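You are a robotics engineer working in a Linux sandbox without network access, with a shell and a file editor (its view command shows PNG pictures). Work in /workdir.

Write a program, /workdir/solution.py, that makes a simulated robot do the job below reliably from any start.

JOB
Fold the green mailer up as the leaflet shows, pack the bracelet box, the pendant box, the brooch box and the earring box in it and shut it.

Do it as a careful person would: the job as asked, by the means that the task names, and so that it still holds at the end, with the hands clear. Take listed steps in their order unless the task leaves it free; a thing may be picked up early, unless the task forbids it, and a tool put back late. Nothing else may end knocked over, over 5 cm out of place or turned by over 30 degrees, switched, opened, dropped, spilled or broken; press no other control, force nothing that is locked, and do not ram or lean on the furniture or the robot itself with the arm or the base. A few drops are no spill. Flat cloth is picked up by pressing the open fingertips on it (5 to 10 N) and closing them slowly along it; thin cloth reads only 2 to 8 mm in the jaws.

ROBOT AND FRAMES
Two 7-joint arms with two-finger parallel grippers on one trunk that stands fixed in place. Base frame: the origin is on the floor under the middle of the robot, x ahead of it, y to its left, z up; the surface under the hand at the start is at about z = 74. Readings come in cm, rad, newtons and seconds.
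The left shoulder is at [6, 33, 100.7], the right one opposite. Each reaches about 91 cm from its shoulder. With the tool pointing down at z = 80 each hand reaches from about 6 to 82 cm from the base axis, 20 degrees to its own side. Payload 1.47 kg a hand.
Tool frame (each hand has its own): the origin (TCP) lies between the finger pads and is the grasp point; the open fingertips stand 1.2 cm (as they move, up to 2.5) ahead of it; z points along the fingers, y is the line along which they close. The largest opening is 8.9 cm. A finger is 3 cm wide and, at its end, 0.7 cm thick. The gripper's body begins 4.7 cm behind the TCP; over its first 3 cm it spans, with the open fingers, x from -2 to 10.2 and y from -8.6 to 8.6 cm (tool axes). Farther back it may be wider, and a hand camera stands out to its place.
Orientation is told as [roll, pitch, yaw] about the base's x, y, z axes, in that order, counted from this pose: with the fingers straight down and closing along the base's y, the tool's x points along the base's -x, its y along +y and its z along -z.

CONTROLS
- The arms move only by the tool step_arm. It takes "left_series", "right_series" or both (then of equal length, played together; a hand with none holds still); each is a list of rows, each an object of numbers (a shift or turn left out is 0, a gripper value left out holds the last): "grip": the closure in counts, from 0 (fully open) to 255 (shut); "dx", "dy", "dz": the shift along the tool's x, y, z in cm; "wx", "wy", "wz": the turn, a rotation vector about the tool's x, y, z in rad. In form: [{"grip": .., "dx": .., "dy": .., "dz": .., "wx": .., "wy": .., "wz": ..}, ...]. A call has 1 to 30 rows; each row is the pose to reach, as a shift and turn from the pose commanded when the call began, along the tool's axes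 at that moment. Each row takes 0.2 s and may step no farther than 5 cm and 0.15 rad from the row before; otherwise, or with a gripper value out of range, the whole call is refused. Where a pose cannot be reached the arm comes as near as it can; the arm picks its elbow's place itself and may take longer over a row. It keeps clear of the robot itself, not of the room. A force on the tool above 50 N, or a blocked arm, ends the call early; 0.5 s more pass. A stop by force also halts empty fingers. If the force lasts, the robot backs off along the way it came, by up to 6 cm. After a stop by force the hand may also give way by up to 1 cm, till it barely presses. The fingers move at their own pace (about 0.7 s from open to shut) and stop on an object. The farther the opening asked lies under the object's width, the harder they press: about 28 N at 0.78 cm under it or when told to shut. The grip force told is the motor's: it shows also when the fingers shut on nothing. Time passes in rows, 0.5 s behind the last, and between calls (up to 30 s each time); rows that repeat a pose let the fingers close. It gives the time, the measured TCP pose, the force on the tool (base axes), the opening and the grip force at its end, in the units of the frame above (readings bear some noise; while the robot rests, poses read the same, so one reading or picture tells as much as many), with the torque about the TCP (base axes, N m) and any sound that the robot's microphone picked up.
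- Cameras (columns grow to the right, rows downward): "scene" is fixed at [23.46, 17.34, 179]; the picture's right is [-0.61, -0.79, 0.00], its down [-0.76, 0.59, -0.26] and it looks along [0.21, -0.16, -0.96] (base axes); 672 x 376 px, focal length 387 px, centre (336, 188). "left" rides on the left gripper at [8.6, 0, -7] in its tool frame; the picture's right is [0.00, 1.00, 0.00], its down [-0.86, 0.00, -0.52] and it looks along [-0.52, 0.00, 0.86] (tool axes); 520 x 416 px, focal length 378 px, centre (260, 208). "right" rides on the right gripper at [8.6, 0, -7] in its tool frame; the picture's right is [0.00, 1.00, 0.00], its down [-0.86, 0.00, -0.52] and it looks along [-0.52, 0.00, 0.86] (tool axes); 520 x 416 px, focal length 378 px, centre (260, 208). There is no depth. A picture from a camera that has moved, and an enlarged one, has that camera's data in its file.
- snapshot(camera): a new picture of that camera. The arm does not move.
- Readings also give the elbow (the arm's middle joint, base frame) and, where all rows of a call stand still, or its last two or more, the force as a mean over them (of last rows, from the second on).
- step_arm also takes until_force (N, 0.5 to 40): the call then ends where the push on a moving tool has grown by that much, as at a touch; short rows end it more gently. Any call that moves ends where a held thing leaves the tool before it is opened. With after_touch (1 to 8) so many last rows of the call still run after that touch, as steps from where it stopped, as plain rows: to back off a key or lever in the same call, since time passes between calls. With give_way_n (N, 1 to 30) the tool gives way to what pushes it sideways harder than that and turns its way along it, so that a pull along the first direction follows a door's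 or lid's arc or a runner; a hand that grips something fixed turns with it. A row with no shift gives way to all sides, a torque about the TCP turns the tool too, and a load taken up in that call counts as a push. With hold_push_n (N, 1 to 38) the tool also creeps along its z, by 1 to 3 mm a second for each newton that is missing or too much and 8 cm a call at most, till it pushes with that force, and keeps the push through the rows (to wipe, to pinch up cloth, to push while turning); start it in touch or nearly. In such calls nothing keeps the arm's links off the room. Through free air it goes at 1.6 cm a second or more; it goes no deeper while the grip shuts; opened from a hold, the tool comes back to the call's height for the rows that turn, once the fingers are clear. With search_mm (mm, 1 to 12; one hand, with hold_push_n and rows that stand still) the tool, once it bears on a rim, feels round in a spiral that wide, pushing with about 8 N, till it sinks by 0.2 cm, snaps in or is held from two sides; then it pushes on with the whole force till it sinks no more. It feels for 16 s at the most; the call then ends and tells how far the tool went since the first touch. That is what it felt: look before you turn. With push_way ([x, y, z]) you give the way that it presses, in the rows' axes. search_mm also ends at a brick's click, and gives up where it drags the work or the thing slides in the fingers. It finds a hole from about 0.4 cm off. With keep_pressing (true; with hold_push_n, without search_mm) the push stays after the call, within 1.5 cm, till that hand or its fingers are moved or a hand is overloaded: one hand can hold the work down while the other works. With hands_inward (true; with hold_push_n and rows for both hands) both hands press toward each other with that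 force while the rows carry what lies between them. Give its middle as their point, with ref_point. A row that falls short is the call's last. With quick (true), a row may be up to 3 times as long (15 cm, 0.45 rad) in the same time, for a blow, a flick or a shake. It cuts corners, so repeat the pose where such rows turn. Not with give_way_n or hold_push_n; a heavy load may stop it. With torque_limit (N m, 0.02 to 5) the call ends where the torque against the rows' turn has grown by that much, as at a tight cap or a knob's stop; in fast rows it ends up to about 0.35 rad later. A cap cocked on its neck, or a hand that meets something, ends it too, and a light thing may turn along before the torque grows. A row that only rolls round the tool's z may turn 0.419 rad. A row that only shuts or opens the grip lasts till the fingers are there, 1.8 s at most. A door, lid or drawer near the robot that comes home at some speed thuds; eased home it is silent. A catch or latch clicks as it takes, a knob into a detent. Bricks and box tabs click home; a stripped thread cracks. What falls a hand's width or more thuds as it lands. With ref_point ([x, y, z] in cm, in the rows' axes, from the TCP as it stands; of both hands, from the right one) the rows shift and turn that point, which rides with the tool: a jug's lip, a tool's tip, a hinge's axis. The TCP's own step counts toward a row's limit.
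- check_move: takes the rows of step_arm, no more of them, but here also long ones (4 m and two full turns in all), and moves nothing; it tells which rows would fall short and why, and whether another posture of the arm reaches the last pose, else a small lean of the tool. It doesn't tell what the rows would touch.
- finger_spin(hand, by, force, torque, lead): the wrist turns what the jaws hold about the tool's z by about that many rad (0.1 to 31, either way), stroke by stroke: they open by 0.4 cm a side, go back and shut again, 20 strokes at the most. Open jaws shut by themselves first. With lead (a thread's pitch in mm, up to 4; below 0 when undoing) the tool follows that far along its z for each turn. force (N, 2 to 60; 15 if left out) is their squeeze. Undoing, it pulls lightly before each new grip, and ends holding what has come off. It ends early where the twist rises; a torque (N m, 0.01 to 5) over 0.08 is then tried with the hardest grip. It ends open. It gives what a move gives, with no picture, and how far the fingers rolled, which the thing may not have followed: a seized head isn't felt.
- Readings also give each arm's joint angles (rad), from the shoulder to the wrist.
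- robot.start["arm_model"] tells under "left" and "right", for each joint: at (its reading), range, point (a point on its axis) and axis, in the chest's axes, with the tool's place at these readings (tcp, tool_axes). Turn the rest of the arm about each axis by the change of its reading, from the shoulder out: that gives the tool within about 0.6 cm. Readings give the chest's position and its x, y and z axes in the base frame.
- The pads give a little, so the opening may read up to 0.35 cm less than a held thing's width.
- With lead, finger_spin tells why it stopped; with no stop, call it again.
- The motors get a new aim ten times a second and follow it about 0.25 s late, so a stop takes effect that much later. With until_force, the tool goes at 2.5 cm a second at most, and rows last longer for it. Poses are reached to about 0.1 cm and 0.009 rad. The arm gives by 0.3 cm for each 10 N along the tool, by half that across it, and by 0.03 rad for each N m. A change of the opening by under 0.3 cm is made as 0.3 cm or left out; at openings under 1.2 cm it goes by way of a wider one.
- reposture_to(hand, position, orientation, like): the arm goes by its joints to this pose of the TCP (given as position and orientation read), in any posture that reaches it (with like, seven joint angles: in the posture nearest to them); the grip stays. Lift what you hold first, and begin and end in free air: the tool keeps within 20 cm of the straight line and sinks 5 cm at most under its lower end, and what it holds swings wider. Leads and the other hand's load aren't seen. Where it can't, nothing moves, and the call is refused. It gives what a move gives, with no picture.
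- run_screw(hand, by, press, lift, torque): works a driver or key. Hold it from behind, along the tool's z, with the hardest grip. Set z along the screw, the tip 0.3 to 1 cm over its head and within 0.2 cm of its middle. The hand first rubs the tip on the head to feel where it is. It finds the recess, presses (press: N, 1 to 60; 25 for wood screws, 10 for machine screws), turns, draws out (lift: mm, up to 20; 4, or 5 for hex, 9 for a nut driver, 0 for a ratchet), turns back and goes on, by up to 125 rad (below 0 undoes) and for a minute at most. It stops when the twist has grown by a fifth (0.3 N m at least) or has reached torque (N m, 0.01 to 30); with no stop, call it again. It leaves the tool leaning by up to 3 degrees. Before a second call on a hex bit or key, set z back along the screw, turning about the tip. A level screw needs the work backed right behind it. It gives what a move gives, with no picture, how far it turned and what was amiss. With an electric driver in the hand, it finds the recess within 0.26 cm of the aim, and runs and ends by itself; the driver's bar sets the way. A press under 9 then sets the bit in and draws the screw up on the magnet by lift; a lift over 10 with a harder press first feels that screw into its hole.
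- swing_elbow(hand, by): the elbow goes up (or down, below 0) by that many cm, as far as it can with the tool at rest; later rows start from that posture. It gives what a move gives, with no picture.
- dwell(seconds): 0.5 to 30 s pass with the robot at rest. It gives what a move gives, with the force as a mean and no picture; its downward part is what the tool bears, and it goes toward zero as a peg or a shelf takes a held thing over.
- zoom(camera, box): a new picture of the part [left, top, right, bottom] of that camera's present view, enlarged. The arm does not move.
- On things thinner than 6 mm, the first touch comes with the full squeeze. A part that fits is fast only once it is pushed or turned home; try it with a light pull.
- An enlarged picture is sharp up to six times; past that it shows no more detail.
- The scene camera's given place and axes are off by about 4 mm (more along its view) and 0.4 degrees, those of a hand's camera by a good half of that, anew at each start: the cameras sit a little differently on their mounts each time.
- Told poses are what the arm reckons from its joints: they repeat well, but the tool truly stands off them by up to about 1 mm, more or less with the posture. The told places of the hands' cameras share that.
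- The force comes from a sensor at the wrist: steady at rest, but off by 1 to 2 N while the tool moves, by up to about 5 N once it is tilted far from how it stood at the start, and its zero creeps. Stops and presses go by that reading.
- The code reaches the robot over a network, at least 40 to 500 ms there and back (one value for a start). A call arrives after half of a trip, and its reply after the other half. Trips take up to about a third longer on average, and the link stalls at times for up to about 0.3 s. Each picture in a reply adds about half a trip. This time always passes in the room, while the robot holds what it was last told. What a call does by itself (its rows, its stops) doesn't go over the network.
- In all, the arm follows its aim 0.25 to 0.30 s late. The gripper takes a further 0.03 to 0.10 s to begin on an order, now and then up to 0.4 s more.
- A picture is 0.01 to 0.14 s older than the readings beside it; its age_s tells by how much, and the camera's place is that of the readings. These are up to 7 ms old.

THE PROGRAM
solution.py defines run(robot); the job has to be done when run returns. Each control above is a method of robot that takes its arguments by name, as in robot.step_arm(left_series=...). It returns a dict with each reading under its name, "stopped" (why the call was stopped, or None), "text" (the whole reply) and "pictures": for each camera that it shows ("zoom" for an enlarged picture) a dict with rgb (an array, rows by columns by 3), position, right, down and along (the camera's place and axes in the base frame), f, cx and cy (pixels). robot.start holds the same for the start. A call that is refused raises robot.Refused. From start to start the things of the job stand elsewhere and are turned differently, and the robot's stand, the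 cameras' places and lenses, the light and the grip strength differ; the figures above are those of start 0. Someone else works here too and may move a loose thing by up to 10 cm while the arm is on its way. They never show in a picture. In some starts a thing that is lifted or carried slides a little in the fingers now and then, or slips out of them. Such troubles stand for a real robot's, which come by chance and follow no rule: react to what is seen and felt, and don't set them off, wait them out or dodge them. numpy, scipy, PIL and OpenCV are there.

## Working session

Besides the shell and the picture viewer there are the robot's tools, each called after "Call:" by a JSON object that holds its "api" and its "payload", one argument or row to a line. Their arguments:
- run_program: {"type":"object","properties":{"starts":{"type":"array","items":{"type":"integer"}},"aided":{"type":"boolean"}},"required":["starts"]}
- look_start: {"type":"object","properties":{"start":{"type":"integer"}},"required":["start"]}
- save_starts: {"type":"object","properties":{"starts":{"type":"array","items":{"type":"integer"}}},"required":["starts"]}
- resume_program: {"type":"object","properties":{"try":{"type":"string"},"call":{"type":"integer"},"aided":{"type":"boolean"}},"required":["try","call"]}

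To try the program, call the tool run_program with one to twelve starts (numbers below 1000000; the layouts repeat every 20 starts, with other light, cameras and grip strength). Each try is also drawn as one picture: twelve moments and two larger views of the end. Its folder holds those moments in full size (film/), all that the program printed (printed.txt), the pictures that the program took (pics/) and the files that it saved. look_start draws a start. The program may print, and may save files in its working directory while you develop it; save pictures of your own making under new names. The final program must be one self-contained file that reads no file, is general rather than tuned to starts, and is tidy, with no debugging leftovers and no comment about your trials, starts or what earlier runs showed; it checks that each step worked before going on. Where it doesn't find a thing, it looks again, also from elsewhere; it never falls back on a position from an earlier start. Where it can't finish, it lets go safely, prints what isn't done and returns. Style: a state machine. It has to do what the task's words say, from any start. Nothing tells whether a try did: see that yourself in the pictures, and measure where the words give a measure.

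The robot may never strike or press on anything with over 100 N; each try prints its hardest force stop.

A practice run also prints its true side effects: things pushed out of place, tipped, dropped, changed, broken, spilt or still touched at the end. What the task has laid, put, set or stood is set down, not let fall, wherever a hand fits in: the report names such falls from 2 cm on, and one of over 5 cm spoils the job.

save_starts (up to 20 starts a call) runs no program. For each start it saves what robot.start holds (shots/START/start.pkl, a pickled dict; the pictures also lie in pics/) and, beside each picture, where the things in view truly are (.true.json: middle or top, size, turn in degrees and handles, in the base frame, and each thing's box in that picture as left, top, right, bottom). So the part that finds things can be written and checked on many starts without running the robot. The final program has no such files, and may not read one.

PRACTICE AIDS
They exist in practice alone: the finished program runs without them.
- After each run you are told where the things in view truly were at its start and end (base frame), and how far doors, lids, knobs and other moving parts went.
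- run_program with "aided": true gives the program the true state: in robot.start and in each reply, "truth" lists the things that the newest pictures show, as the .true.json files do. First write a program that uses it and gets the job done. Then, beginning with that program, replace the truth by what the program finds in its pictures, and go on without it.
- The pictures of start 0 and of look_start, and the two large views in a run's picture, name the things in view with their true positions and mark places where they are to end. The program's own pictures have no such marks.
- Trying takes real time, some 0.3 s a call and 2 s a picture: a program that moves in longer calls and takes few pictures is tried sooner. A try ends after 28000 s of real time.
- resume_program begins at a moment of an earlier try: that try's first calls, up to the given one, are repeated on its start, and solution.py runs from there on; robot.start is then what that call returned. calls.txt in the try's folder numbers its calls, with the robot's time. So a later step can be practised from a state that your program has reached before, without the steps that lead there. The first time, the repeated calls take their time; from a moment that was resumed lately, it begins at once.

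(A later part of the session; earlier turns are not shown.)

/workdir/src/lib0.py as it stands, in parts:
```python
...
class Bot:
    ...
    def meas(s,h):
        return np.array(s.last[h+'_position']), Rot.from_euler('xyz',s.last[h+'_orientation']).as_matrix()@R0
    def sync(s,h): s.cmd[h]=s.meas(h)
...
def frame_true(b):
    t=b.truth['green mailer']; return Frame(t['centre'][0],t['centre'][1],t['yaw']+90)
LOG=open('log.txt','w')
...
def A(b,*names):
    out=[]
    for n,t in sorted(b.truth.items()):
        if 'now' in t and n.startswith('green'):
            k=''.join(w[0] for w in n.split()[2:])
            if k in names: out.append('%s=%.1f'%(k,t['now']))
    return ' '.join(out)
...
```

View /workdir/v/rect.png

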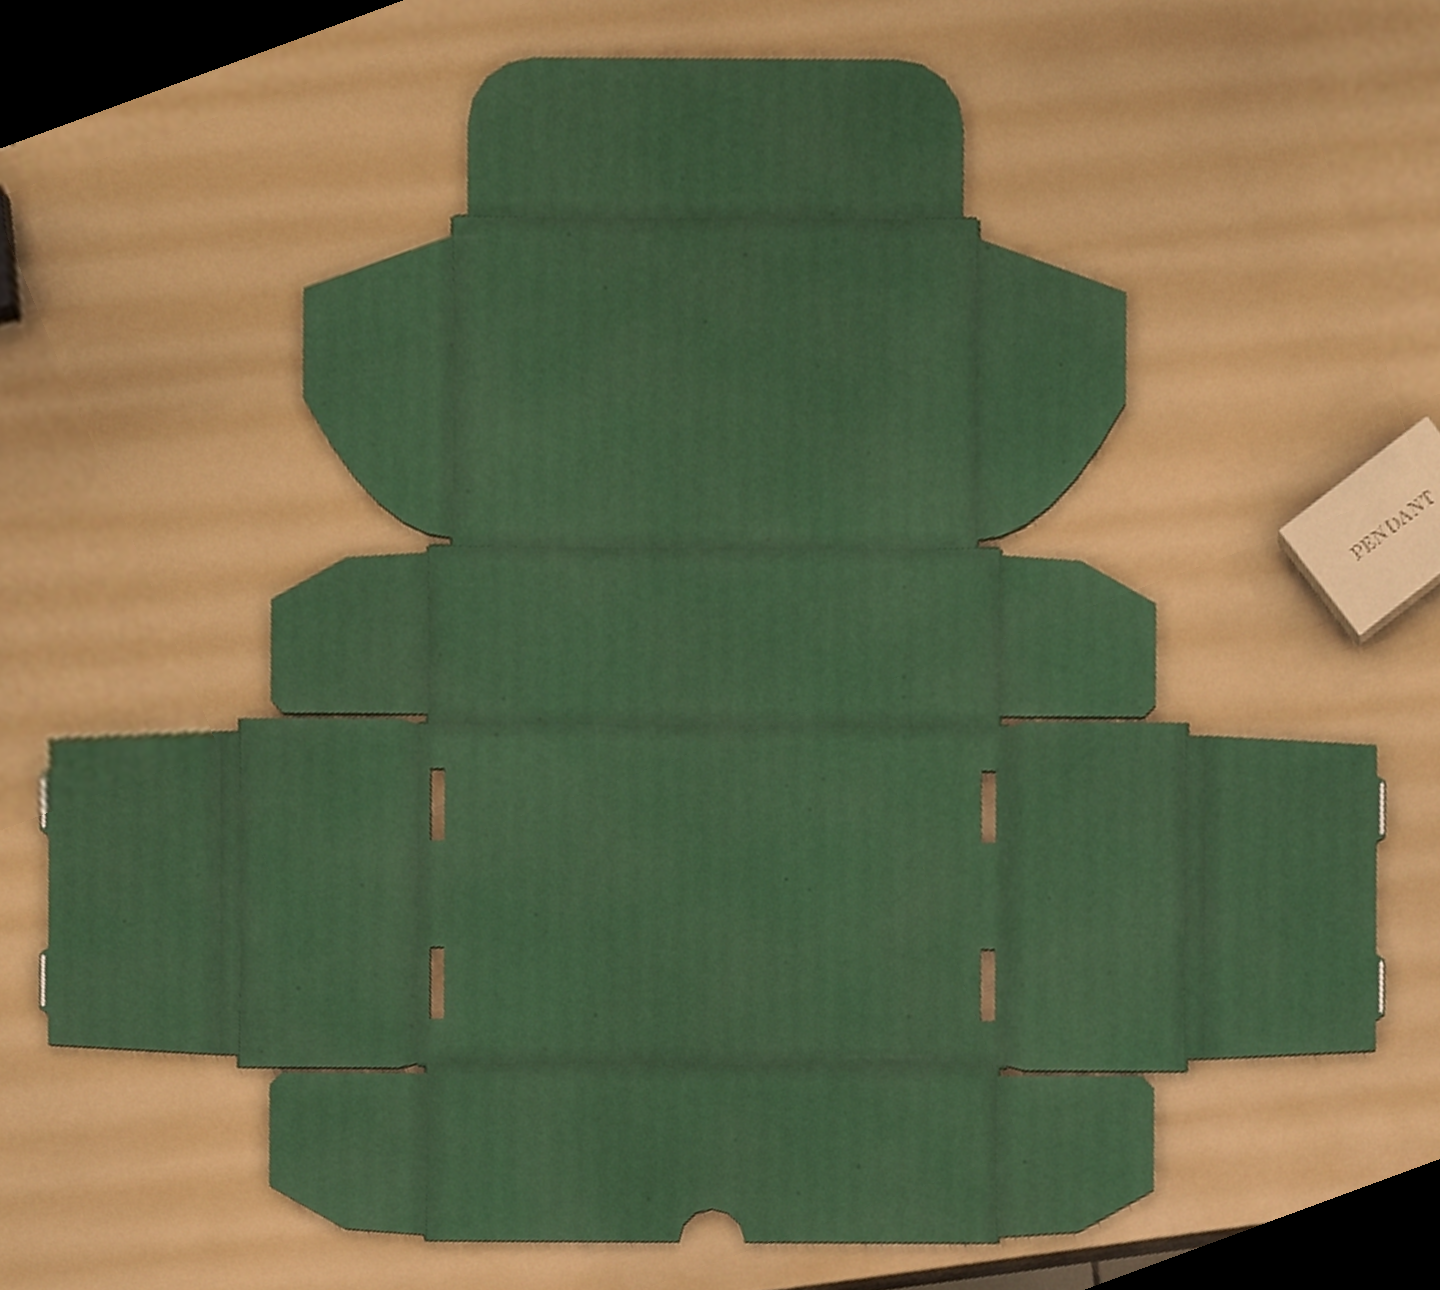

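```bash
cd /workdir; cat > src/p1_geometry.py <<'EOF'
import math

import cv2
import numpy as np
from scipy import ndimage
from scipy.optimize import least_squares
from scipy.spatial.transform import Rotation

# ----------------------------------------------------------------------------- geometry

HANDS = ("left", "right")
SIDE = {"left": 1, "right": -1}
HAND = {1: "left", -1: "right"}
TOOL_DOWN = np.diag([-1.0, 1.0, -1.0])
UP = np.array([0.0, 0.0, 1.0])


def vec(*values):
    return np.array(values, float)


def unit(v):
    return v / np.linalg.norm(v)


def sin(degrees):
    return math.sin(math.radians(degrees))


def cos(degrees):
    return math.cos(math.radians(degrees))


def wrap(degrees, period=360.0):
    return (degrees + period / 2) % period - period / 2


def turn_about(axis, radians):
    x, y, z = axis
    k = np.array([[0, -z, y], [z, 0, -x], [-y, x, 0]])
    return np.eye(3) + math.sin(radians) * k + (1 - math.cos(radians)) * k @ k


def rot_x(degrees):
    return turn_about((1, 0, 0), math.radians(degrees))


def rot_y(degrees):
    return turn_about((0, 1, 0), math.radians(degrees))


def rot_z(degrees):
    return turn_about((0, 0, 1), math.radians(degrees))


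def rotvec(matrix):
    return cv2.Rodrigues(np.ascontiguousarray(matrix))[0].ravel()


def from_rotvec(vector):
    return cv2.Rodrigues(np.asarray(vector, float))[0]


class Pose:
    """A place of the TCP, the tool's axes, and the grip in counts."""

    def __init__(self, p, axes, grip):
        self.p, self.axes, self.grip = np.asarray(p, float), axes, grip

    def moved(self, shift):
        return Pose(self.p + shift, self.axes, self.grip)

    def with_grip(self, grip):
        return Pose(self.p, self.axes, grip)

    def point(self, local):
        return self.p + self.axes @ local

    def towards(self, other, part):
        turn = from_rotvec(rotvec(self.axes.T @ other.axes) * part)
        return Pose(self.p + (other.p - self.p) * part, self.axes @ turn, other.grip)

    def gap(self, other):
        return np.linalg.norm(other.p - self.p), np.linalg.norm(rotvec(self.axes.T @ other.axes))


# ----------------------------------------------------------------------------- the gripper

OPEN, SHUT = 0, 255
LINK, LINK_OPEN, LINK_SWING = 5.5, math.radians(40.15), 0.85


def link_angle(grip):
    return LINK_OPEN - LINK_SWING * grip / SHUT


def opening(grip):
    return max(0.0, 2 * (0.9 + LINK * math.sin(link_angle(grip))))


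def grip_for(width):
    angle = math.asin((min(max(width, 0.0), 8.89) / 2 - 0.9) / LINK)
    return min(SHUT, max(OPEN, (LINK_OPEN - angle) / LINK_SWING * SHUT))


def tip_ahead(grip):
    return LINK * math.cos(link_angle(grip)) - 3.0


def pad_edge(grip, finger):
    """The end of one pad in the tool frame; finger 0 is the middle between the two."""
    return vec(0, finger * opening(grip) / 2, tip_ahead(grip))


def bar(a, b, half_x, half_across):
    """A box from a to b, both (y, z) in the tool frame."""
    a, b = vec(0, *a), vec(0, *b)
    along = unit(b - a)
    axes = np.column_stack([vec(1, 0, 0), np.cross(along, vec(1, 0, 0)), along])
    return (a + b) / 2, axes, vec(half_x, half_across, np.linalg.norm(b - a) / 2)


class HandShape:
    """The gripper, its camera and the arm's last link as boxes in the tool frame."""

    _made = {}

    @classmethod
    def at(cls, grip):
        key = int(round(grip / 5))
        if key not in cls._made:
            cls._made[key] = cls(key * 5)
        return cls._made[key]

    def __init__(self, grip):
        pad, tip, swing = opening(grip) / 2, tip_ahead(grip), link_angle(grip) + 0.454
        knee = 3.5 + 4.9 * math.sin(swing), -9.1 + 4.9 * math.cos(swing)
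        fingers, rest = [], []
        for s in (1, -1):
            fingers += [bar((s * (pad + 0.35), tip - 4), (s * (pad + 0.35), tip), 1.6, 0.35),
                        bar((s * (pad + 1.0), tip - 4.6), (s * (pad + 1.0), tip - 0.8), 0.8, 0.3)]
            rest += [bar((s * (pad + 0.7), tip - 4.2), (s * (pad + 2.9), tip - 6.4), 1.5, 0.65),
                     bar((s * 2.0, -7.6), (s * (pad + 1.3), tip - 4.3), 1.5, 0.7),
                     bar((s * (pad + 2.6), tip - 6.1), (s * knee[0], knee[1]), 0.8, 0.7),
                     bar((s * 3.5, -9.1), (s * (knee[0] + 0.3), knee[1] + 0.2), 0.8, 0.8)]
        rest += [bar((0, -7.5), (0, -4.7), 2.4, 5.0), bar((0, -11), (0, -7.5), 3.1, 5.0),
                 (vec(9.4, 0, -8.3), rot_y(-31), vec(1.6, 1.6, 1.6)),
                 (vec(6.0, 0, -11.3), rot_y(-31), vec(3.5, 0.7, 0.7))]
        for angle in (0, 45):
            rest += [(vec(0, 0, -13.5), rot_z(angle), vec(3.4, 3.4, 2.5)),
                     (vec(0, 0, -22.5), rot_z(angle), vec(3.5, 3.5, 6.5))]
        boxes = fingers + rest
        self.fingers = len(fingers)
        self.centres, self.axes, self.halves = (np.array(part) for part in zip(*boxes))
        self.outline = []
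        for centre, axes, half in boxes:
            ticks = [np.linspace(-h, h, int(h / 1.1) + 2) for h in half]
            grid = np.stack(np.meshgrid(*ticks), -1).reshape(-1, 3)
            self.outline.append(centre + grid[(np.abs(grid) > half - 1e-6).any(1)] @ axes.T)
        self.finger_points = np.vstack(self.outline[:self.fingers])
        self.body_points = np.vstack(self.outline[self.fingers:])
        self.points = np.vstack(self.outline)

    def distances(self, local):
        """How far each point lies from each box (rows: boxes)."""
        over = np.abs((local[None] - self.centres[:, None]) @ self.axes) - self.halves[:, None]
        return np.linalg.norm(np.maximum(over, 0), axis=2) + np.minimum(over.max(2), 0)


def hand_gap(pose, points, fingers=True):
    """The least distance between a hand and some points."""
    shape = HandShape.at(pose.grip)
    local = (points - pose.p) @ pose.axes
    local = local[(np.abs(local[:, 1]) < 13) & (local[:, 0] > -9) & (local[:, 0] < 16) & (local[:, 2] < 7)]
    if not len(local):
        return 4.0
    return min(4.0, shape.distances(local)[0 if fingers else shape.fingers:].min())


def hand_points(pose, fingers=True):
    shape = HandShape.at(pose.grip)
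    return pose.p + (shape.points if fingers else shape.body_points) @ pose.axes.T


# ----------------------------------------------------------------------------- the arms

class ArmModel:
    """Kinematics of one arm, from the joint axes that the robot tells."""

    def __init__(self, told, chest, chest_axes):
        turn = np.array(chest_axes, float).T
        self.home = np.array(told["at"])
        self.low, self.high = np.array(told["range"]).T
        self.points = np.array(told["point"]) @ turn.T + chest
        self.axes = np.array([unit(turn @ a) for a in told["axis"]])
        self.tcp = turn @ told["tcp"] + chest
        self.tool = Rotation.from_matrix(turn @ np.array(told["tool_axes"]).T).as_matrix()
        self.skews = np.array([[[0, -z, y], [z, 0, -x], [-y, x, 0]] for x, y, z in self.axes])
        self.squares = self.skews @ self.skews

    def forward(self, joints):
        """The TCP, the tool's axes, and each joint's point and axis."""
        change = (joints - self.home)[:, None, None]
        turns = np.eye(3) + np.sin(change) * self.skews + (1 - np.cos(change)) * self.squares
        turn, shift = np.eye(3), np.zeros(3)
        points, axes = np.empty((7, 3)), np.empty((7, 3))
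        for i in range(7):
            points[i], axes[i] = turn @ self.points[i] + shift, turn @ self.axes[i]
            turn = turn @ turns[i]
            shift = points[i] - turn @ self.points[i]
        return turn @ self.tcp + shift, turn @ self.tool, points, axes

    def jacobian(self, joints):
        tcp, _, points, axes = self.forward(joints)
        return np.vstack([np.cross(axes, tcp - points).T, axes.T])

    def solve(self, pose, joints, rounds=25):
        """The joint angles near the given ones that reach a pose, or None."""
        joints = np.array(joints, float)
        for _ in range(rounds):
            tcp, tool, points, axes = self.forward(joints)
            miss = np.concatenate([(pose.p - tcp) / 25, rotvec(pose.axes @ tool.T)])
            if np.abs(miss).max() < 2e-3:
                return joints
            jacobian = np.vstack([np.cross(axes, tcp - points).T / 25, axes.T])
            stuck = (joints <= self.low + 0.061) | (joints >= self.high - 0.061)
            jacobian[:, stuck & (np.sign(jacobian.T @ miss) == np.sign(joints - (self.low + self.high) / 2))] = 0
            step = jacobian.T @ np.linalg.solve(jacobian @ jacobian.T + 1e-3 * np.eye(6), miss)
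            joints = np.clip(joints + step * min(1.0, 0.5 / np.abs(step).max(initial=1e-9)),
                             self.low + 0.06, self.high - 0.06)
        return None

    def balls(self, joints):
        """Spheres that cover the upper arm, the forearm and the wrist: centres and radii."""
        _, _, points, axes = self.forward(joints)
        shoulder, elbow, wrist = points[1], points[3], points[5]
        centres = [shoulder + (points[2] - shoulder) * t for t in (0, 0.35, 0.7, 1)]
        centres += [elbow + (wrist - elbow) * t for t in (0, 0.2, 0.4, 0.55, 0.7, 0.85)]
        centres += [wrist, wrist - axes[5] * 4, wrist + axes[5] * 4, shoulder - UP * 12, shoulder - UP * 22]
        return np.array(centres), np.array([7.5] * 4 + [7.0] * 6 + [5.0] * 3 + [7.0] * 2)


# ----------------------------------------------------------------------------- the mailer

CARD = 0.3
WALL_X, WALL_Y, WALL_H = 5.65, 9.83, 5.9


def mirrored(half):
    return half + [(x, -y) for x, y in reversed(half)]


def blank_panels():
    """Each panel's parent, a point of its crease, the crease's axis and its outline when flat."""
    notch = [(-10.49 - 1.08 * (1 - cos(a)), 1.08 * sin(a)) for a in (15, 45, 70, 90)]
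    ear = [(5.95, 9.49), (5.95, 14.2), (6.4, 14.72), (9.7, 14.72), (11.1, 12.2), (11.3, 9.49)]
    wing = [(11.8, 8.72), (11.95, 9.6), (12.3, 10.3), (12.95, 11.2), (14.0, 12.2), (16.45, 13.72),
            (20.05, 13.72), (21.95, 8.72)]
    tuck = [(22.5, 8.24)] + [(25.57 + 2.3 * sin(a), 5.94 + 2.3 * cos(a)) for a in (0, 22, 45, 68, 90)]
    panels = {
        "base": (None, (0, 0), (0, 1), mirrored([(-WALL_X, WALL_Y), (WALL_X, WALL_Y)])),
        "front": ("base", (-WALL_X, 0), (0, 1), mirrored(notch + [(-11.57, 9.55), (-WALL_X, 9.55)])),
        "back": ("base", (WALL_X, 0), (0, -1), mirrored([(WALL_X, 9.55), (11.54, 9.55)])),
        "lid": ("back", (11.54, 0), (0, -1), mirrored([(11.54, 8.77), (22.5, 8.77)])),
        "tuck": ("lid", (22.5, 0), (0, -1), mirrored(tuck)),
    }
    for s in (1, -1):
        for name, parent, crease, outline in (
                ("front ear", "front", 9.49, [(-x, y) for x, y in ear]),
                ("back ear", "back", 9.49, ear),
                ("wing", "lid", 8.72, wing),
                ("outer", "base", WALL_Y, [(-5.8, WALL_Y), (-5.8, 15.73), (5.8, 15.73), (5.8, WALL_Y)]),
                ("top", ("outer", s), 15.73, [(-5.35, 15.73), (-5.35, 16.4), (5.35, 16.4), (5.35, 15.73)]),
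                ("inner", ("top", s), 16.4, [(-5.33, 16.4), (-5.07, 22.1), (5.07, 22.1), (5.33, 16.4)])):
            panels[name, s] = (parent, (0, s * crease), (s, 0), [(x, s * y) for x, y in outline])
    return panels


PANELS = blank_panels()


def panel_grid(outline, pitch=0.9):
    """Points all over a flat panel, its rim included."""
    rim = np.array(outline, float)
    points = [a + (b - a) * t for a, b in zip(rim, np.roll(rim, -1, 0))
              for t in np.arange(0, 1, pitch / max(np.linalg.norm(b - a), pitch))]
    contour = rim.astype(np.float32)
    points += [(x, y) for x in np.arange(rim[:, 0].min(), rim[:, 0].max(), 1.3 * pitch)
               for y in np.arange(rim[:, 1].min(), rim[:, 1].max(), 1.3 * pitch)
               if cv2.pointPolygonTest(contour, (x, y), True) > 0.3]
    return np.column_stack([np.array(points), np.zeros(len(points))])


PANEL_GRIDS = {name: panel_grid(panel[3]) for name, panel in PANELS.items()}


class Mailer:
    """Where the mailer lies and how far each crease is folded (degrees).

    Its own frame: x from the base's middle toward the lid, y to the left, z up from the table.
    """

    def __init__(self, x, y, yaw, table, folds=None):
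        self.origin, self.yaw = vec(x, y, table), yaw
        self.axes = rot_z(yaw)
        self.folds = dict.fromkeys(PANELS, 0.0)
        self.folds.update(folds or {})

    def folded(self, folds):
        return Mailer(self.origin[0], self.origin[1], self.yaw, self.origin[2], {**self.folds, **folds})

    def world(self, local):
        return self.origin + np.asarray(local, float) @ self.axes.T

    def local(self, world):
        return (np.asarray(world, float) - self.origin) @ self.axes

    def placing(self, name):
        """Turn and shift that take a panel's flat coordinates (z from mid-card) to the mailer's frame."""
        parent, point, axis, _ = PANELS[name]
        if parent is None:
            return np.eye(3), UP * CARD / 2
        turn, shift = self.placing(parent)
        own, point = turn_about((*axis, 0), math.radians(self.folds[name])), vec(*point, 0)
        return turn @ own, shift + turn @ (point - own @ point)

    def on(self, name, flat):
        turn, shift = self.placing(name)
        return np.asarray(flat, float) @ turn.T + shift

    def points(self, without=()):
        return self.world(np.vstack([self.on(n, PANEL_GRIDS[n]) for n in PANELS if n not in without]))

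    def pose(self, place, turn, grip, feature=None):
        """The hand, turned from straight down, with a point of it (its tip) at a place in this frame."""
        axes = self.axes @ turn @ TOOL_DOWN
        return Pose(self.world(place) - axes @ (pad_edge(grip, 0) if feature is None else feature), axes, grip)
EOF
cat > viz.py <<'EOF'
import numpy as np, cv2, json, pickle
exec(open('/workdir/src/p1_geometry.py').read())
def cam(eye,at,f=700,w=520,h=416):
    eye=np.array(eye,float);a=unit(np.array(at,float)-eye);r=unit(np.cross(a,UP));d=np.cross(a,r)
    return dict(position=eye,along=a,right=r,down=d,f=f,cx=w/2,cy=h/2,rgb=np.full((h,w,3),235,np.uint8))
def proj(pic,P):
    d=np.asarray(P,float)-np.array(pic['position']); z=d@np.array(pic['along'])
    return np.stack([pic['cx']+pic['f']*(d@np.array(pic['right']))/z, pic['cy']+pic['f']*(d@np.array(pic['down']))/z],-1),z
FACES=[[0,1,3,2],[4,5,7,6],[0,1,5,4],[2,3,7,6],[0,2,6,4],[1,3,7,5]]
CORN=np.array([[x,y,z] for x in(-1,1) for y in(-1,1) for z in(-1,1)],float)
def polys(m,poses):
    out=[]
    if m is not None:
        for n,p in PANELS.items(): out.append((m.world(m.on(n,[(x,y,0) for x,y in p[3]])),(70,150,80)))
    for k,pose in enumerate(poses):
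        s=HandShape.at(pose.grip)
        for c,a,h in zip(s.centres,s.axes,s.halves):
            P=pose.p+(c+(CORN*h)@a.T)@pose.axes.T
            for f in FACES: out.append((P[f],(200,120,120) if k==0 else (120,140,220)))
    return out
def render(pic,m,poses,text=''):
    im=pic['rgb'].copy();h,w=im.shape[:2];zb=np.full((h,w),1e9)
    v,u=np.mgrid[:h,:w];rays=pic['along']+((u-pic['cx'])/pic['f'])[...,None]*pic['right']+((v-pic['cy'])/pic['f'])[...,None]*pic['down']
    for P,col in polys(m,poses):
        uv,z=proj(pic,P)
        if z.min()<1: continue
        n=unit(np.cross(P[1]-P[0],P[-1]-P[0]));mk=np.zeros((h,w),np.uint8);q=np.round(uv).astype(np.int32)
        cv2.fillPoly(mk,[q],1);cv2.polylines(mk,[q],True,2);i=np.nonzero(mk)
        t=((P[0]-pic['position'])@n)/(rays[i]@n+1e-9);t=np.clip(t,z.min(),z.max());ok=t<zb[i]+.02;j=(i[0][ok],i[1][ok]);zb[j]=t[ok]
        sh=.6+.4*abs(n@unit(vec(.3,.5,.8)));im[j]=(np.array(col)*sh*np.where(mk[j]==2,.55,1)[:,None]).astype(np.uint8)
    cv2.putText(im,text,(4,14),0,.45,(0,0,0));return im
def arms_of(start):
    return {h:ArmModel(start['arm_model'][h],np.array(start['chest position']),start['chest axes']) for h in HANDS}
def load(i): return pickle.load(open(f'/workdir/shots/{i}/start.pkl','rb'))
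def truth(i):
    T={}
    for c in ['scene','left','right']:
        for t in json.load(open(f'/workdir/shots/{i}/pics/000_{c}.true.json'))['things']: T[t['name']]=t
    return T
def true_mailer(i):
    t=truth(i)['green mailer'];return Mailer(t['centre'][0],t['centre'][1],t['yaw']+90,74.)
def save(name,ims,cols):
    ims=list(ims)
    while len(ims)%cols: ims.append(ims[0]*0)
    cv2.imwrite('/workdir/v/'+name+'.png',np.vstack([np.hstack(ims[i:i+cols]) for i in range(0,len(ims),cols)])[...,::-1])
EOF
python3 - <<'EOF'
exec(open('/workdir/viz.py').read())
ims=[]
for i in (4,10,6,16):
    s=load(i);A=arms_of(s);pic=s['pictures']['scene'];im=pic['rgb'].copy();m=true_mailer(i)
    for n,p in PANELS.items(): cv2.polylines(im,[np.round(proj(pic,m.world(m.on(n,[(x,y,.15) for x,y in p[3]])))[0]).astype(np.int32)],True,(255,255,0))
    for h in HANDS:
        q=np.array(s[h+'_joint angles']);p,R,_,_=A[h].forward(q)
        for P,c in polys(None,[Pose(p,R,0)]): cv2.polylines(im,[np.round(proj(pic,P)[0]).astype(np.int32)],True,(255,0,0))
        c,r=A[h].balls(q);uv,z=proj(pic,c)
        for a,b,rr in zip(uv,z,r): cv2.circle(im,(int(a[0]),int(a[1])),int(pic['f']*rr/b),(0,0,255))
    ims.append(im)
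save('a',ims,2)
s=load(18);A=arms_of(s)
print(A['left'].forward(np.array([0.208, 0.23, 0.368, 2.48, 0.805, 0.34, 1.381]))[0],'[41.35, 7.3, 77.17]')
print(A['right'].forward(np.array([0.663, 0.176, 0.157, 2.552, -0.201, 0.38, 2.576]))[0],'[33.0, -3.83, 76.11]')
EOF
```

```text
[41.35899298  7.27169278 77.18763565] [41.35, 7.3, 77.17]
[32.93993343 -3.88515423 76.04884887] [33.0, -3.83, 76.11]
```

View /workdir/v/a.png

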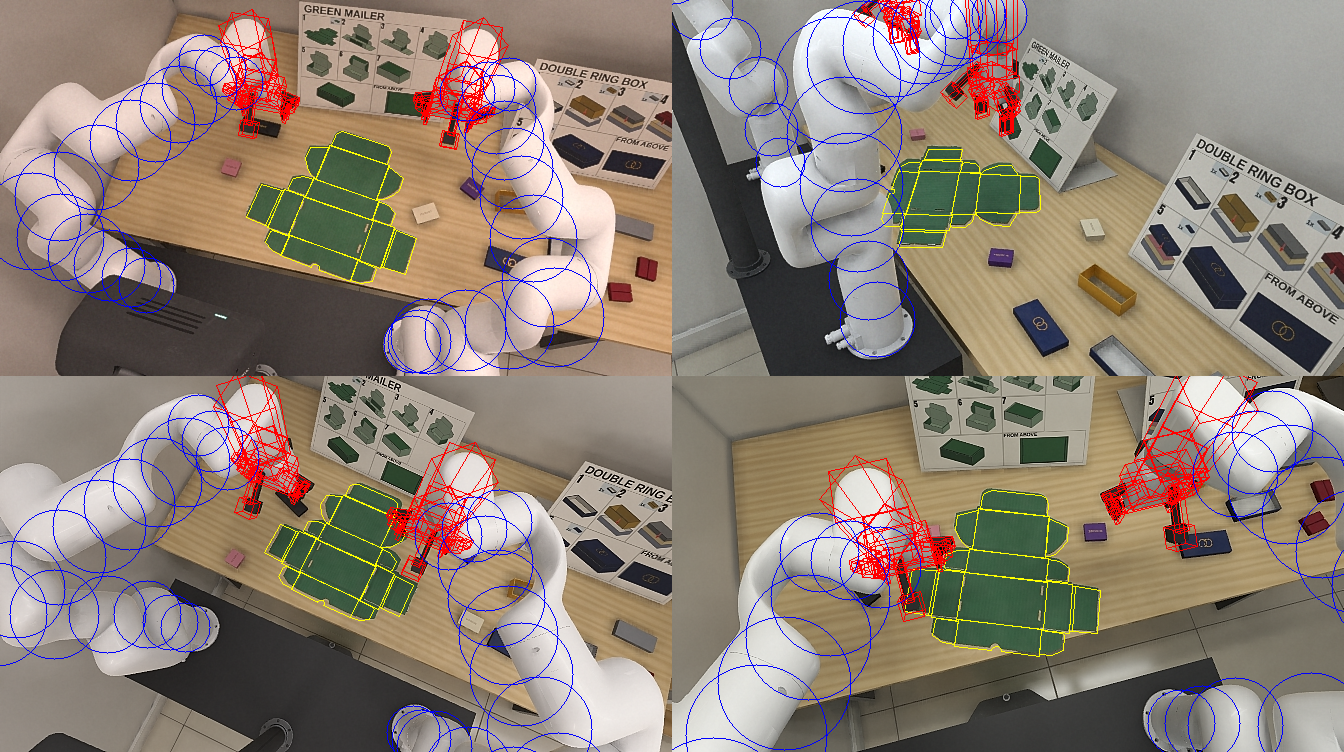

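```bash
cd /workdir; ls; wc -l src/*; cat src/p1_geometry.py
```

```text
mont.py
pics
runs
shots
solution.py
src
start0
v
viz.py
   13 src/e1.py
   22 src/e2.py
  111 src/lib0.py
  337 src/p1_geometry.py
  483 total
import math

import cv2
import numpy as np
from scipy import ndimage
from scipy.optimize import least_squares
from scipy.spatial.transform import Rotation

# ----------------------------------------------------------------------------- geometry

HANDS = ("left", "right")
SIDE = {"left": 1, "right": -1}
HAND = {1: "left", -1: "right"}
TOOL_DOWN = np.diag([-1.0, 1.0, -1.0])
UP = np.array([0.0, 0.0, 1.0])


def vec(*values):
    return np.array(values, float)


def unit(v):
    return v / np.linalg.norm(v)


def sin(degrees):
    return math.sin(math.radians(degrees))


def cos(degrees):
    return math.cos(math.radians(degrees))


def wrap(degrees, period=360.0):
    return (degrees + period / 2) % period - period / 2


def turn_about(axis, radians):
    x, y, z = axis
    k = np.array([[0, -z, y], [z, 0, -x], [-y, x, 0]])
    return np.eye(3) + math.sin(radians) * k + (1 - math.cos(radians)) * k @ k


def rot_x(degrees):
    return turn_about((1, 0, 0), math.radians(degrees))


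def rot_y(degrees):
    return turn_about((0, 1, 0), math.radians(degrees))


def rot_z(degrees):
    return turn_about((0, 0, 1), math.radians(degrees))


def rotvec(matrix):
    return cv2.Rodrigues(np.ascontiguousarray(matrix))[0].ravel()


def from_rotvec(vector):
    return cv2.Rodrigues(np.asarray(vector, float))[0]


class Pose:
    """A place of the TCP, the tool's axes, and the grip in counts."""

    def __init__(self, p, axes, grip):
        self.p, self.axes, self.grip = np.asarray(p, float), axes, grip

    def moved(self, shift):
        return Pose(self.p + shift, self.axes, self.grip)

    def with_grip(self, grip):
        return Pose(self.p, self.axes, grip)

    def point(self, local):
        return self.p + self.axes @ local

    def towards(self, other, part):
        turn = from_rotvec(rotvec(self.axes.T @ other.axes) * part)
        return Pose(self.p + (other.p - self.p) * part, self.axes @ turn, other.grip)

    def gap(self, other):
        return np.linalg.norm(other.p - self.p), np.linalg.norm(rotvec(self.axes.T @ other.axes))


# ----------------------------------------------------------------------------- the gripper

OPEN, SHUT = 0, 255
LINK, LINK_OPEN, LINK_SWING = 5.5, math.radians(40.15), 0.85


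def link_angle(grip):
    return LINK_OPEN - LINK_SWING * grip / SHUT


def opening(grip):
    return max(0.0, 2 * (0.9 + LINK * math.sin(link_angle(grip))))


def grip_for(width):
    angle = math.asin((min(max(width, 0.0), 8.89) / 2 - 0.9) / LINK)
    return min(SHUT, max(OPEN, (LINK_OPEN - angle) / LINK_SWING * SHUT))


def tip_ahead(grip):
    return LINK * math.cos(link_angle(grip)) - 3.0


def pad_edge(grip, finger):
    """The end of one pad in the tool frame; finger 0 is the middle between the two."""
    return vec(0, finger * opening(grip) / 2, tip_ahead(grip))


def bar(a, b, half_x, half_across):
    """A box from a to b, both (y, z) in the tool frame."""
    a, b = vec(0, *a), vec(0, *b)
    along = unit(b - a)
    axes = np.column_stack([vec(1, 0, 0), np.cross(along, vec(1, 0, 0)), along])
    return (a + b) / 2, axes, vec(half_x, half_across, np.linalg.norm(b - a) / 2)


class HandShape:
    """The gripper, its camera and the arm's last link as boxes in the tool frame."""

    _made = {}

    @classmethod
    def at(cls, grip):
        key = int(round(grip / 5))
        if key not in cls._made:
            cls._made[key] = cls(key * 5)
        return cls._made[key]

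    def __init__(self, grip):
        pad, tip, swing = opening(grip) / 2, tip_ahead(grip), link_angle(grip) + 0.454
        knee = 3.5 + 4.9 * math.sin(swing), -9.1 + 4.9 * math.cos(swing)
        fingers, rest = [], []
        for s in (1, -1):
            fingers += [bar((s * (pad + 0.35), tip - 4), (s * (pad + 0.35), tip), 1.6, 0.35),
                        bar((s * (pad + 1.0), tip - 4.6), (s * (pad + 1.0), tip - 0.8), 0.8, 0.3)]
            rest += [bar((s * (pad + 0.7), tip - 4.2), (s * (pad + 2.9), tip - 6.4), 1.5, 0.65),
                     bar((s * 2.0, -7.6), (s * (pad + 1.3), tip - 4.3), 1.5, 0.7),
                     bar((s * (pad + 2.6), tip - 6.1), (s * knee[0], knee[1]), 0.8, 0.7),
                     bar((s * 3.5, -9.1), (s * (knee[0] + 0.3), knee[1] + 0.2), 0.8, 0.8)]
        rest += [bar((0, -7.5), (0, -4.7), 2.4, 5.0), bar((0, -11), (0, -7.5), 3.1, 5.0),
                 (vec(9.4, 0, -8.3), rot_y(-31), vec(1.6, 1.6, 1.6)),
                 (vec(6.0, 0, -11.3), rot_y(-31), vec(3.5, 0.7, 0.7))]
        for angle in (0, 45):
            rest += [(vec(0, 0, -13.5), rot_z(angle), vec(3.4, 3.4, 2.5)),
                     (vec(0, 0, -22.5), rot_z(angle), vec(3.5, 3.5, 6.5))]
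        boxes = fingers + rest
        self.fingers = len(fingers)
        self.centres, self.axes, self.halves = (np.array(part) for part in zip(*boxes))
        self.outline = []
        for centre, axes, half in boxes:
            ticks = [np.linspace(-h, h, int(h / 1.1) + 2) for h in half]
            grid = np.stack(np.meshgrid(*ticks), -1).reshape(-1, 3)
            self.outline.append(centre + grid[(np.abs(grid) > half - 1e-6).any(1)] @ axes.T)
        self.finger_points = np.vstack(self.outline[:self.fingers])
        self.body_points = np.vstack(self.outline[self.fingers:])
        self.points = np.vstack(self.outline)

    def distances(self, local):
        """How far each point lies from each box (rows: boxes)."""
        over = np.abs((local[None] - self.centres[:, None]) @ self.axes) - self.halves[:, None]
        return np.linalg.norm(np.maximum(over, 0), axis=2) + np.minimum(over.max(2), 0)


def hand_gap(pose, points, fingers=True):
    """The least distance between a hand and some points."""
    shape = HandShape.at(pose.grip)
    local = (points - pose.p) @ pose.axes
    local = local[(np.abs(local[:, 1]) < 13) & (local[:, 0] > -9) & (local[:, 0] < 16) & (local[:, 2] < 7)]
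    if not len(local):
        return 4.0
    return min(4.0, shape.distances(local)[0 if fingers else shape.fingers:].min())


def hand_points(pose, fingers=True):
    shape = HandShape.at(pose.grip)
    return pose.p + (shape.points if fingers else shape.body_points) @ pose.axes.T


# ----------------------------------------------------------------------------- the arms

class ArmModel:
    """Kinematics of one arm, from the joint axes that the robot tells."""

    def __init__(self, told, chest, chest_axes):
        turn = np.array(chest_axes, float).T
        self.home = np.array(told["at"])
        self.low, self.high = np.array(told["range"]).T
        self.points = np.array(told["point"]) @ turn.T + chest
        self.axes = np.array([unit(turn @ a) for a in told["axis"]])
        self.tcp = turn @ told["tcp"] + chest
        self.tool = Rotation.from_matrix(turn @ np.array(told["tool_axes"]).T).as_matrix()
        self.skews = np.array([[[0, -z, y], [z, 0, -x], [-y, x, 0]] for x, y, z in self.axes])
        self.squares = self.skews @ self.skews

    def forward(self, joints):
        """The TCP, the tool's axes, and each joint's point and axis."""
        change = (joints - self.home)[:, None, None]
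        turns = np.eye(3) + np.sin(change) * self.skews + (1 - np.cos(change)) * self.squares
        turn, shift = np.eye(3), np.zeros(3)
        points, axes = np.empty((7, 3)), np.empty((7, 3))
        for i in range(7):
            points[i], axes[i] = turn @ self.points[i] + shift, turn @ self.axes[i]
            turn = turn @ turns[i]
            shift = points[i] - turn @ self.points[i]
        return turn @ self.tcp + shift, turn @ self.tool, points, axes

    def jacobian(self, joints):
        tcp, _, points, axes = self.forward(joints)
        return np.vstack([np.cross(axes, tcp - points).T, axes.T])

    def solve(self, pose, joints, rounds=25):
        """The joint angles near the given ones that reach a pose, or None."""
        joints = np.array(joints, float)
        for _ in range(rounds):
            tcp, tool, points, axes = self.forward(joints)
            miss = np.concatenate([(pose.p - tcp) / 25, rotvec(pose.axes @ tool.T)])
            if np.abs(miss).max() < 2e-3:
                return joints
            jacobian = np.vstack([np.cross(axes, tcp - points).T / 25, axes.T])
            stuck = (joints <= self.low + 0.061) | (joints >= self.high - 0.061)
            jacobian[:, stuck & (np.sign(jacobian.T @ miss) == np.sign(joints - (self.low + self.high) / 2))] = 0
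            step = jacobian.T @ np.linalg.solve(jacobian @ jacobian.T + 1e-3 * np.eye(6), miss)
            joints = np.clip(joints + step * min(1.0, 0.5 / np.abs(step).max(initial=1e-9)),
                             self.low + 0.06, self.high - 0.06)
        return None

    def balls(self, joints):
        """Spheres that cover the upper arm, the forearm and the wrist: centres and radii."""
        _, _, points, axes = self.forward(joints)
        shoulder, elbow, wrist = points[1], points[3], points[5]
        centres = [shoulder + (points[2] - shoulder) * t for t in (0, 0.35, 0.7, 1)]
        centres += [elbow + (wrist - elbow) * t for t in (0, 0.2, 0.4, 0.55, 0.7, 0.85)]
        centres += [wrist, wrist - axes[5] * 4, wrist + axes[5] * 4, shoulder - UP * 12, shoulder - UP * 22]
        return np.array(centres), np.array([7.5] * 4 + [7.0] * 6 + [5.0] * 3 + [7.0] * 2)


# ----------------------------------------------------------------------------- the mailer

CARD = 0.3
WALL_X, WALL_Y, WALL_H = 5.65, 9.83, 5.9


def mirrored(half):
    return half + [(x, -y) for x, y in reversed(half)]


def blank_panels():
    """Each panel's parent, a point of its crease, the crease's axis and its outline when flat."""
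    notch = [(-10.49 - 1.08 * (1 - cos(a)), 1.08 * sin(a)) for a in (15, 45, 70, 90)]
    ear = [(5.95, 9.49), (5.95, 14.2), (6.4, 14.72), (9.7, 14.72), (11.1, 12.2), (11.3, 9.49)]
    wing = [(11.8, 8.72), (11.95, 9.6), (12.3, 10.3), (12.95, 11.2), (14.0, 12.2), (16.45, 13.72),
            (20.05, 13.72), (21.95, 8.72)]
    tuck = [(22.5, 8.24)] + [(25.57 + 2.3 * sin(a), 5.94 + 2.3 * cos(a)) for a in (0, 22, 45, 68, 90)]
    panels = {
        "base": (None, (0, 0), (0, 1), mirrored([(-WALL_X, WALL_Y), (WALL_X, WALL_Y)])),
        "front": ("base", (-WALL_X, 0), (0, 1), mirrored(notch + [(-11.57, 9.55), (-WALL_X, 9.55)])),
        "back": ("base", (WALL_X, 0), (0, -1), mirrored([(WALL_X, 9.55), (11.54, 9.55)])),
        "lid": ("back", (11.54, 0), (0, -1), mirrored([(11.54, 8.77), (22.5, 8.77)])),
        "tuck": ("lid", (22.5, 0), (0, -1), mirrored(tuck)),
    }
    for s in (1, -1):
        for name, parent, crease, outline in (
                ("front ear", "front", 9.49, [(-x, y) for x, y in ear]),
                ("back ear", "back", 9.49, ear),
                ("wing", "lid", 8.72, wing),
                ("outer", "base", WALL_Y, [(-5.8, WALL_Y), (-5.8, 15.73), (5.8, 15.73), (5.8, WALL_Y)]),
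                ("top", ("outer", s), 15.73, [(-5.35, 15.73), (-5.35, 16.4), (5.35, 16.4), (5.35, 15.73)]),
                ("inner", ("top", s), 16.4, [(-5.33, 16.4), (-5.07, 22.1), (5.07, 22.1), (5.33, 16.4)])):
            panels[name, s] = (parent, (0, s * crease), (s, 0), [(x, s * y) for x, y in outline])
    return panels


PANELS = blank_panels()


def panel_grid(outline, pitch=0.9):
    """Points all over a flat panel, its rim included."""
    rim = np.array(outline, float)
    points = [a + (b - a) * t for a, b in zip(rim, np.roll(rim, -1, 0))
              for t in np.arange(0, 1, pitch / max(np.linalg.norm(b - a), pitch))]
    contour = rim.astype(np.float32)
    points += [(x, y) for x in np.arange(rim[:, 0].min(), rim[:, 0].max(), 1.3 * pitch)
               for y in np.arange(rim[:, 1].min(), rim[:, 1].max(), 1.3 * pitch)
               if cv2.pointPolygonTest(contour, (x, y), True) > 0.3]
    return np.column_stack([np.array(points), np.zeros(len(points))])


PANEL_GRIDS = {name: panel_grid(panel[3]) for name, panel in PANELS.items()}


class Mailer:
    """Where the mailer lies and how far each crease is folded (degrees).

    Its own frame: x from the base's middle toward the lid, y to the left, z up from the table.
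    """

    def __init__(self, x, y, yaw, table, folds=None):
        self.origin, self.yaw = vec(x, y, table), yaw
        self.axes = rot_z(yaw)
        self.folds = dict.fromkeys(PANELS, 0.0)
        self.folds.update(folds or {})

    def folded(self, folds):
        return Mailer(self.origin[0], self.origin[1], self.yaw, self.origin[2], {**self.folds, **folds})

    def world(self, local):
        return self.origin + np.asarray(local, float) @ self.axes.T

    def local(self, world):
        return (np.asarray(world, float) - self.origin) @ self.axes

    def placing(self, name):
        """Turn and shift that take a panel's flat coordinates (z from mid-card) to the mailer's frame."""
        parent, point, axis, _ = PANELS[name]
        if parent is None:
            return np.eye(3), UP * CARD / 2
        turn, shift = self.placing(parent)
        own, point = turn_about((*axis, 0), math.radians(self.folds[name])), vec(*point, 0)
        return turn @ own, shift + turn @ (point - own @ point)

    def on(self, name, flat):
        turn, shift = self.placing(name)
        return np.asarray(flat, float) @ turn.T + shift

    def points(self, without=()):
        return self.world(np.vstack([self.on(n, PANEL_GRIDS[n]) for n in PANELS if n not in without]))

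    def pose(self, place, turn, grip, feature=None):
        """The hand, turned from straight down, with a point of it (its tip) at a place in this frame."""
        axes = self.axes @ turn @ TOOL_DOWN
        return Pose(self.world(place) - axes @ (pad_edge(grip, 0) if feature is None else feature), axes, grip)
```

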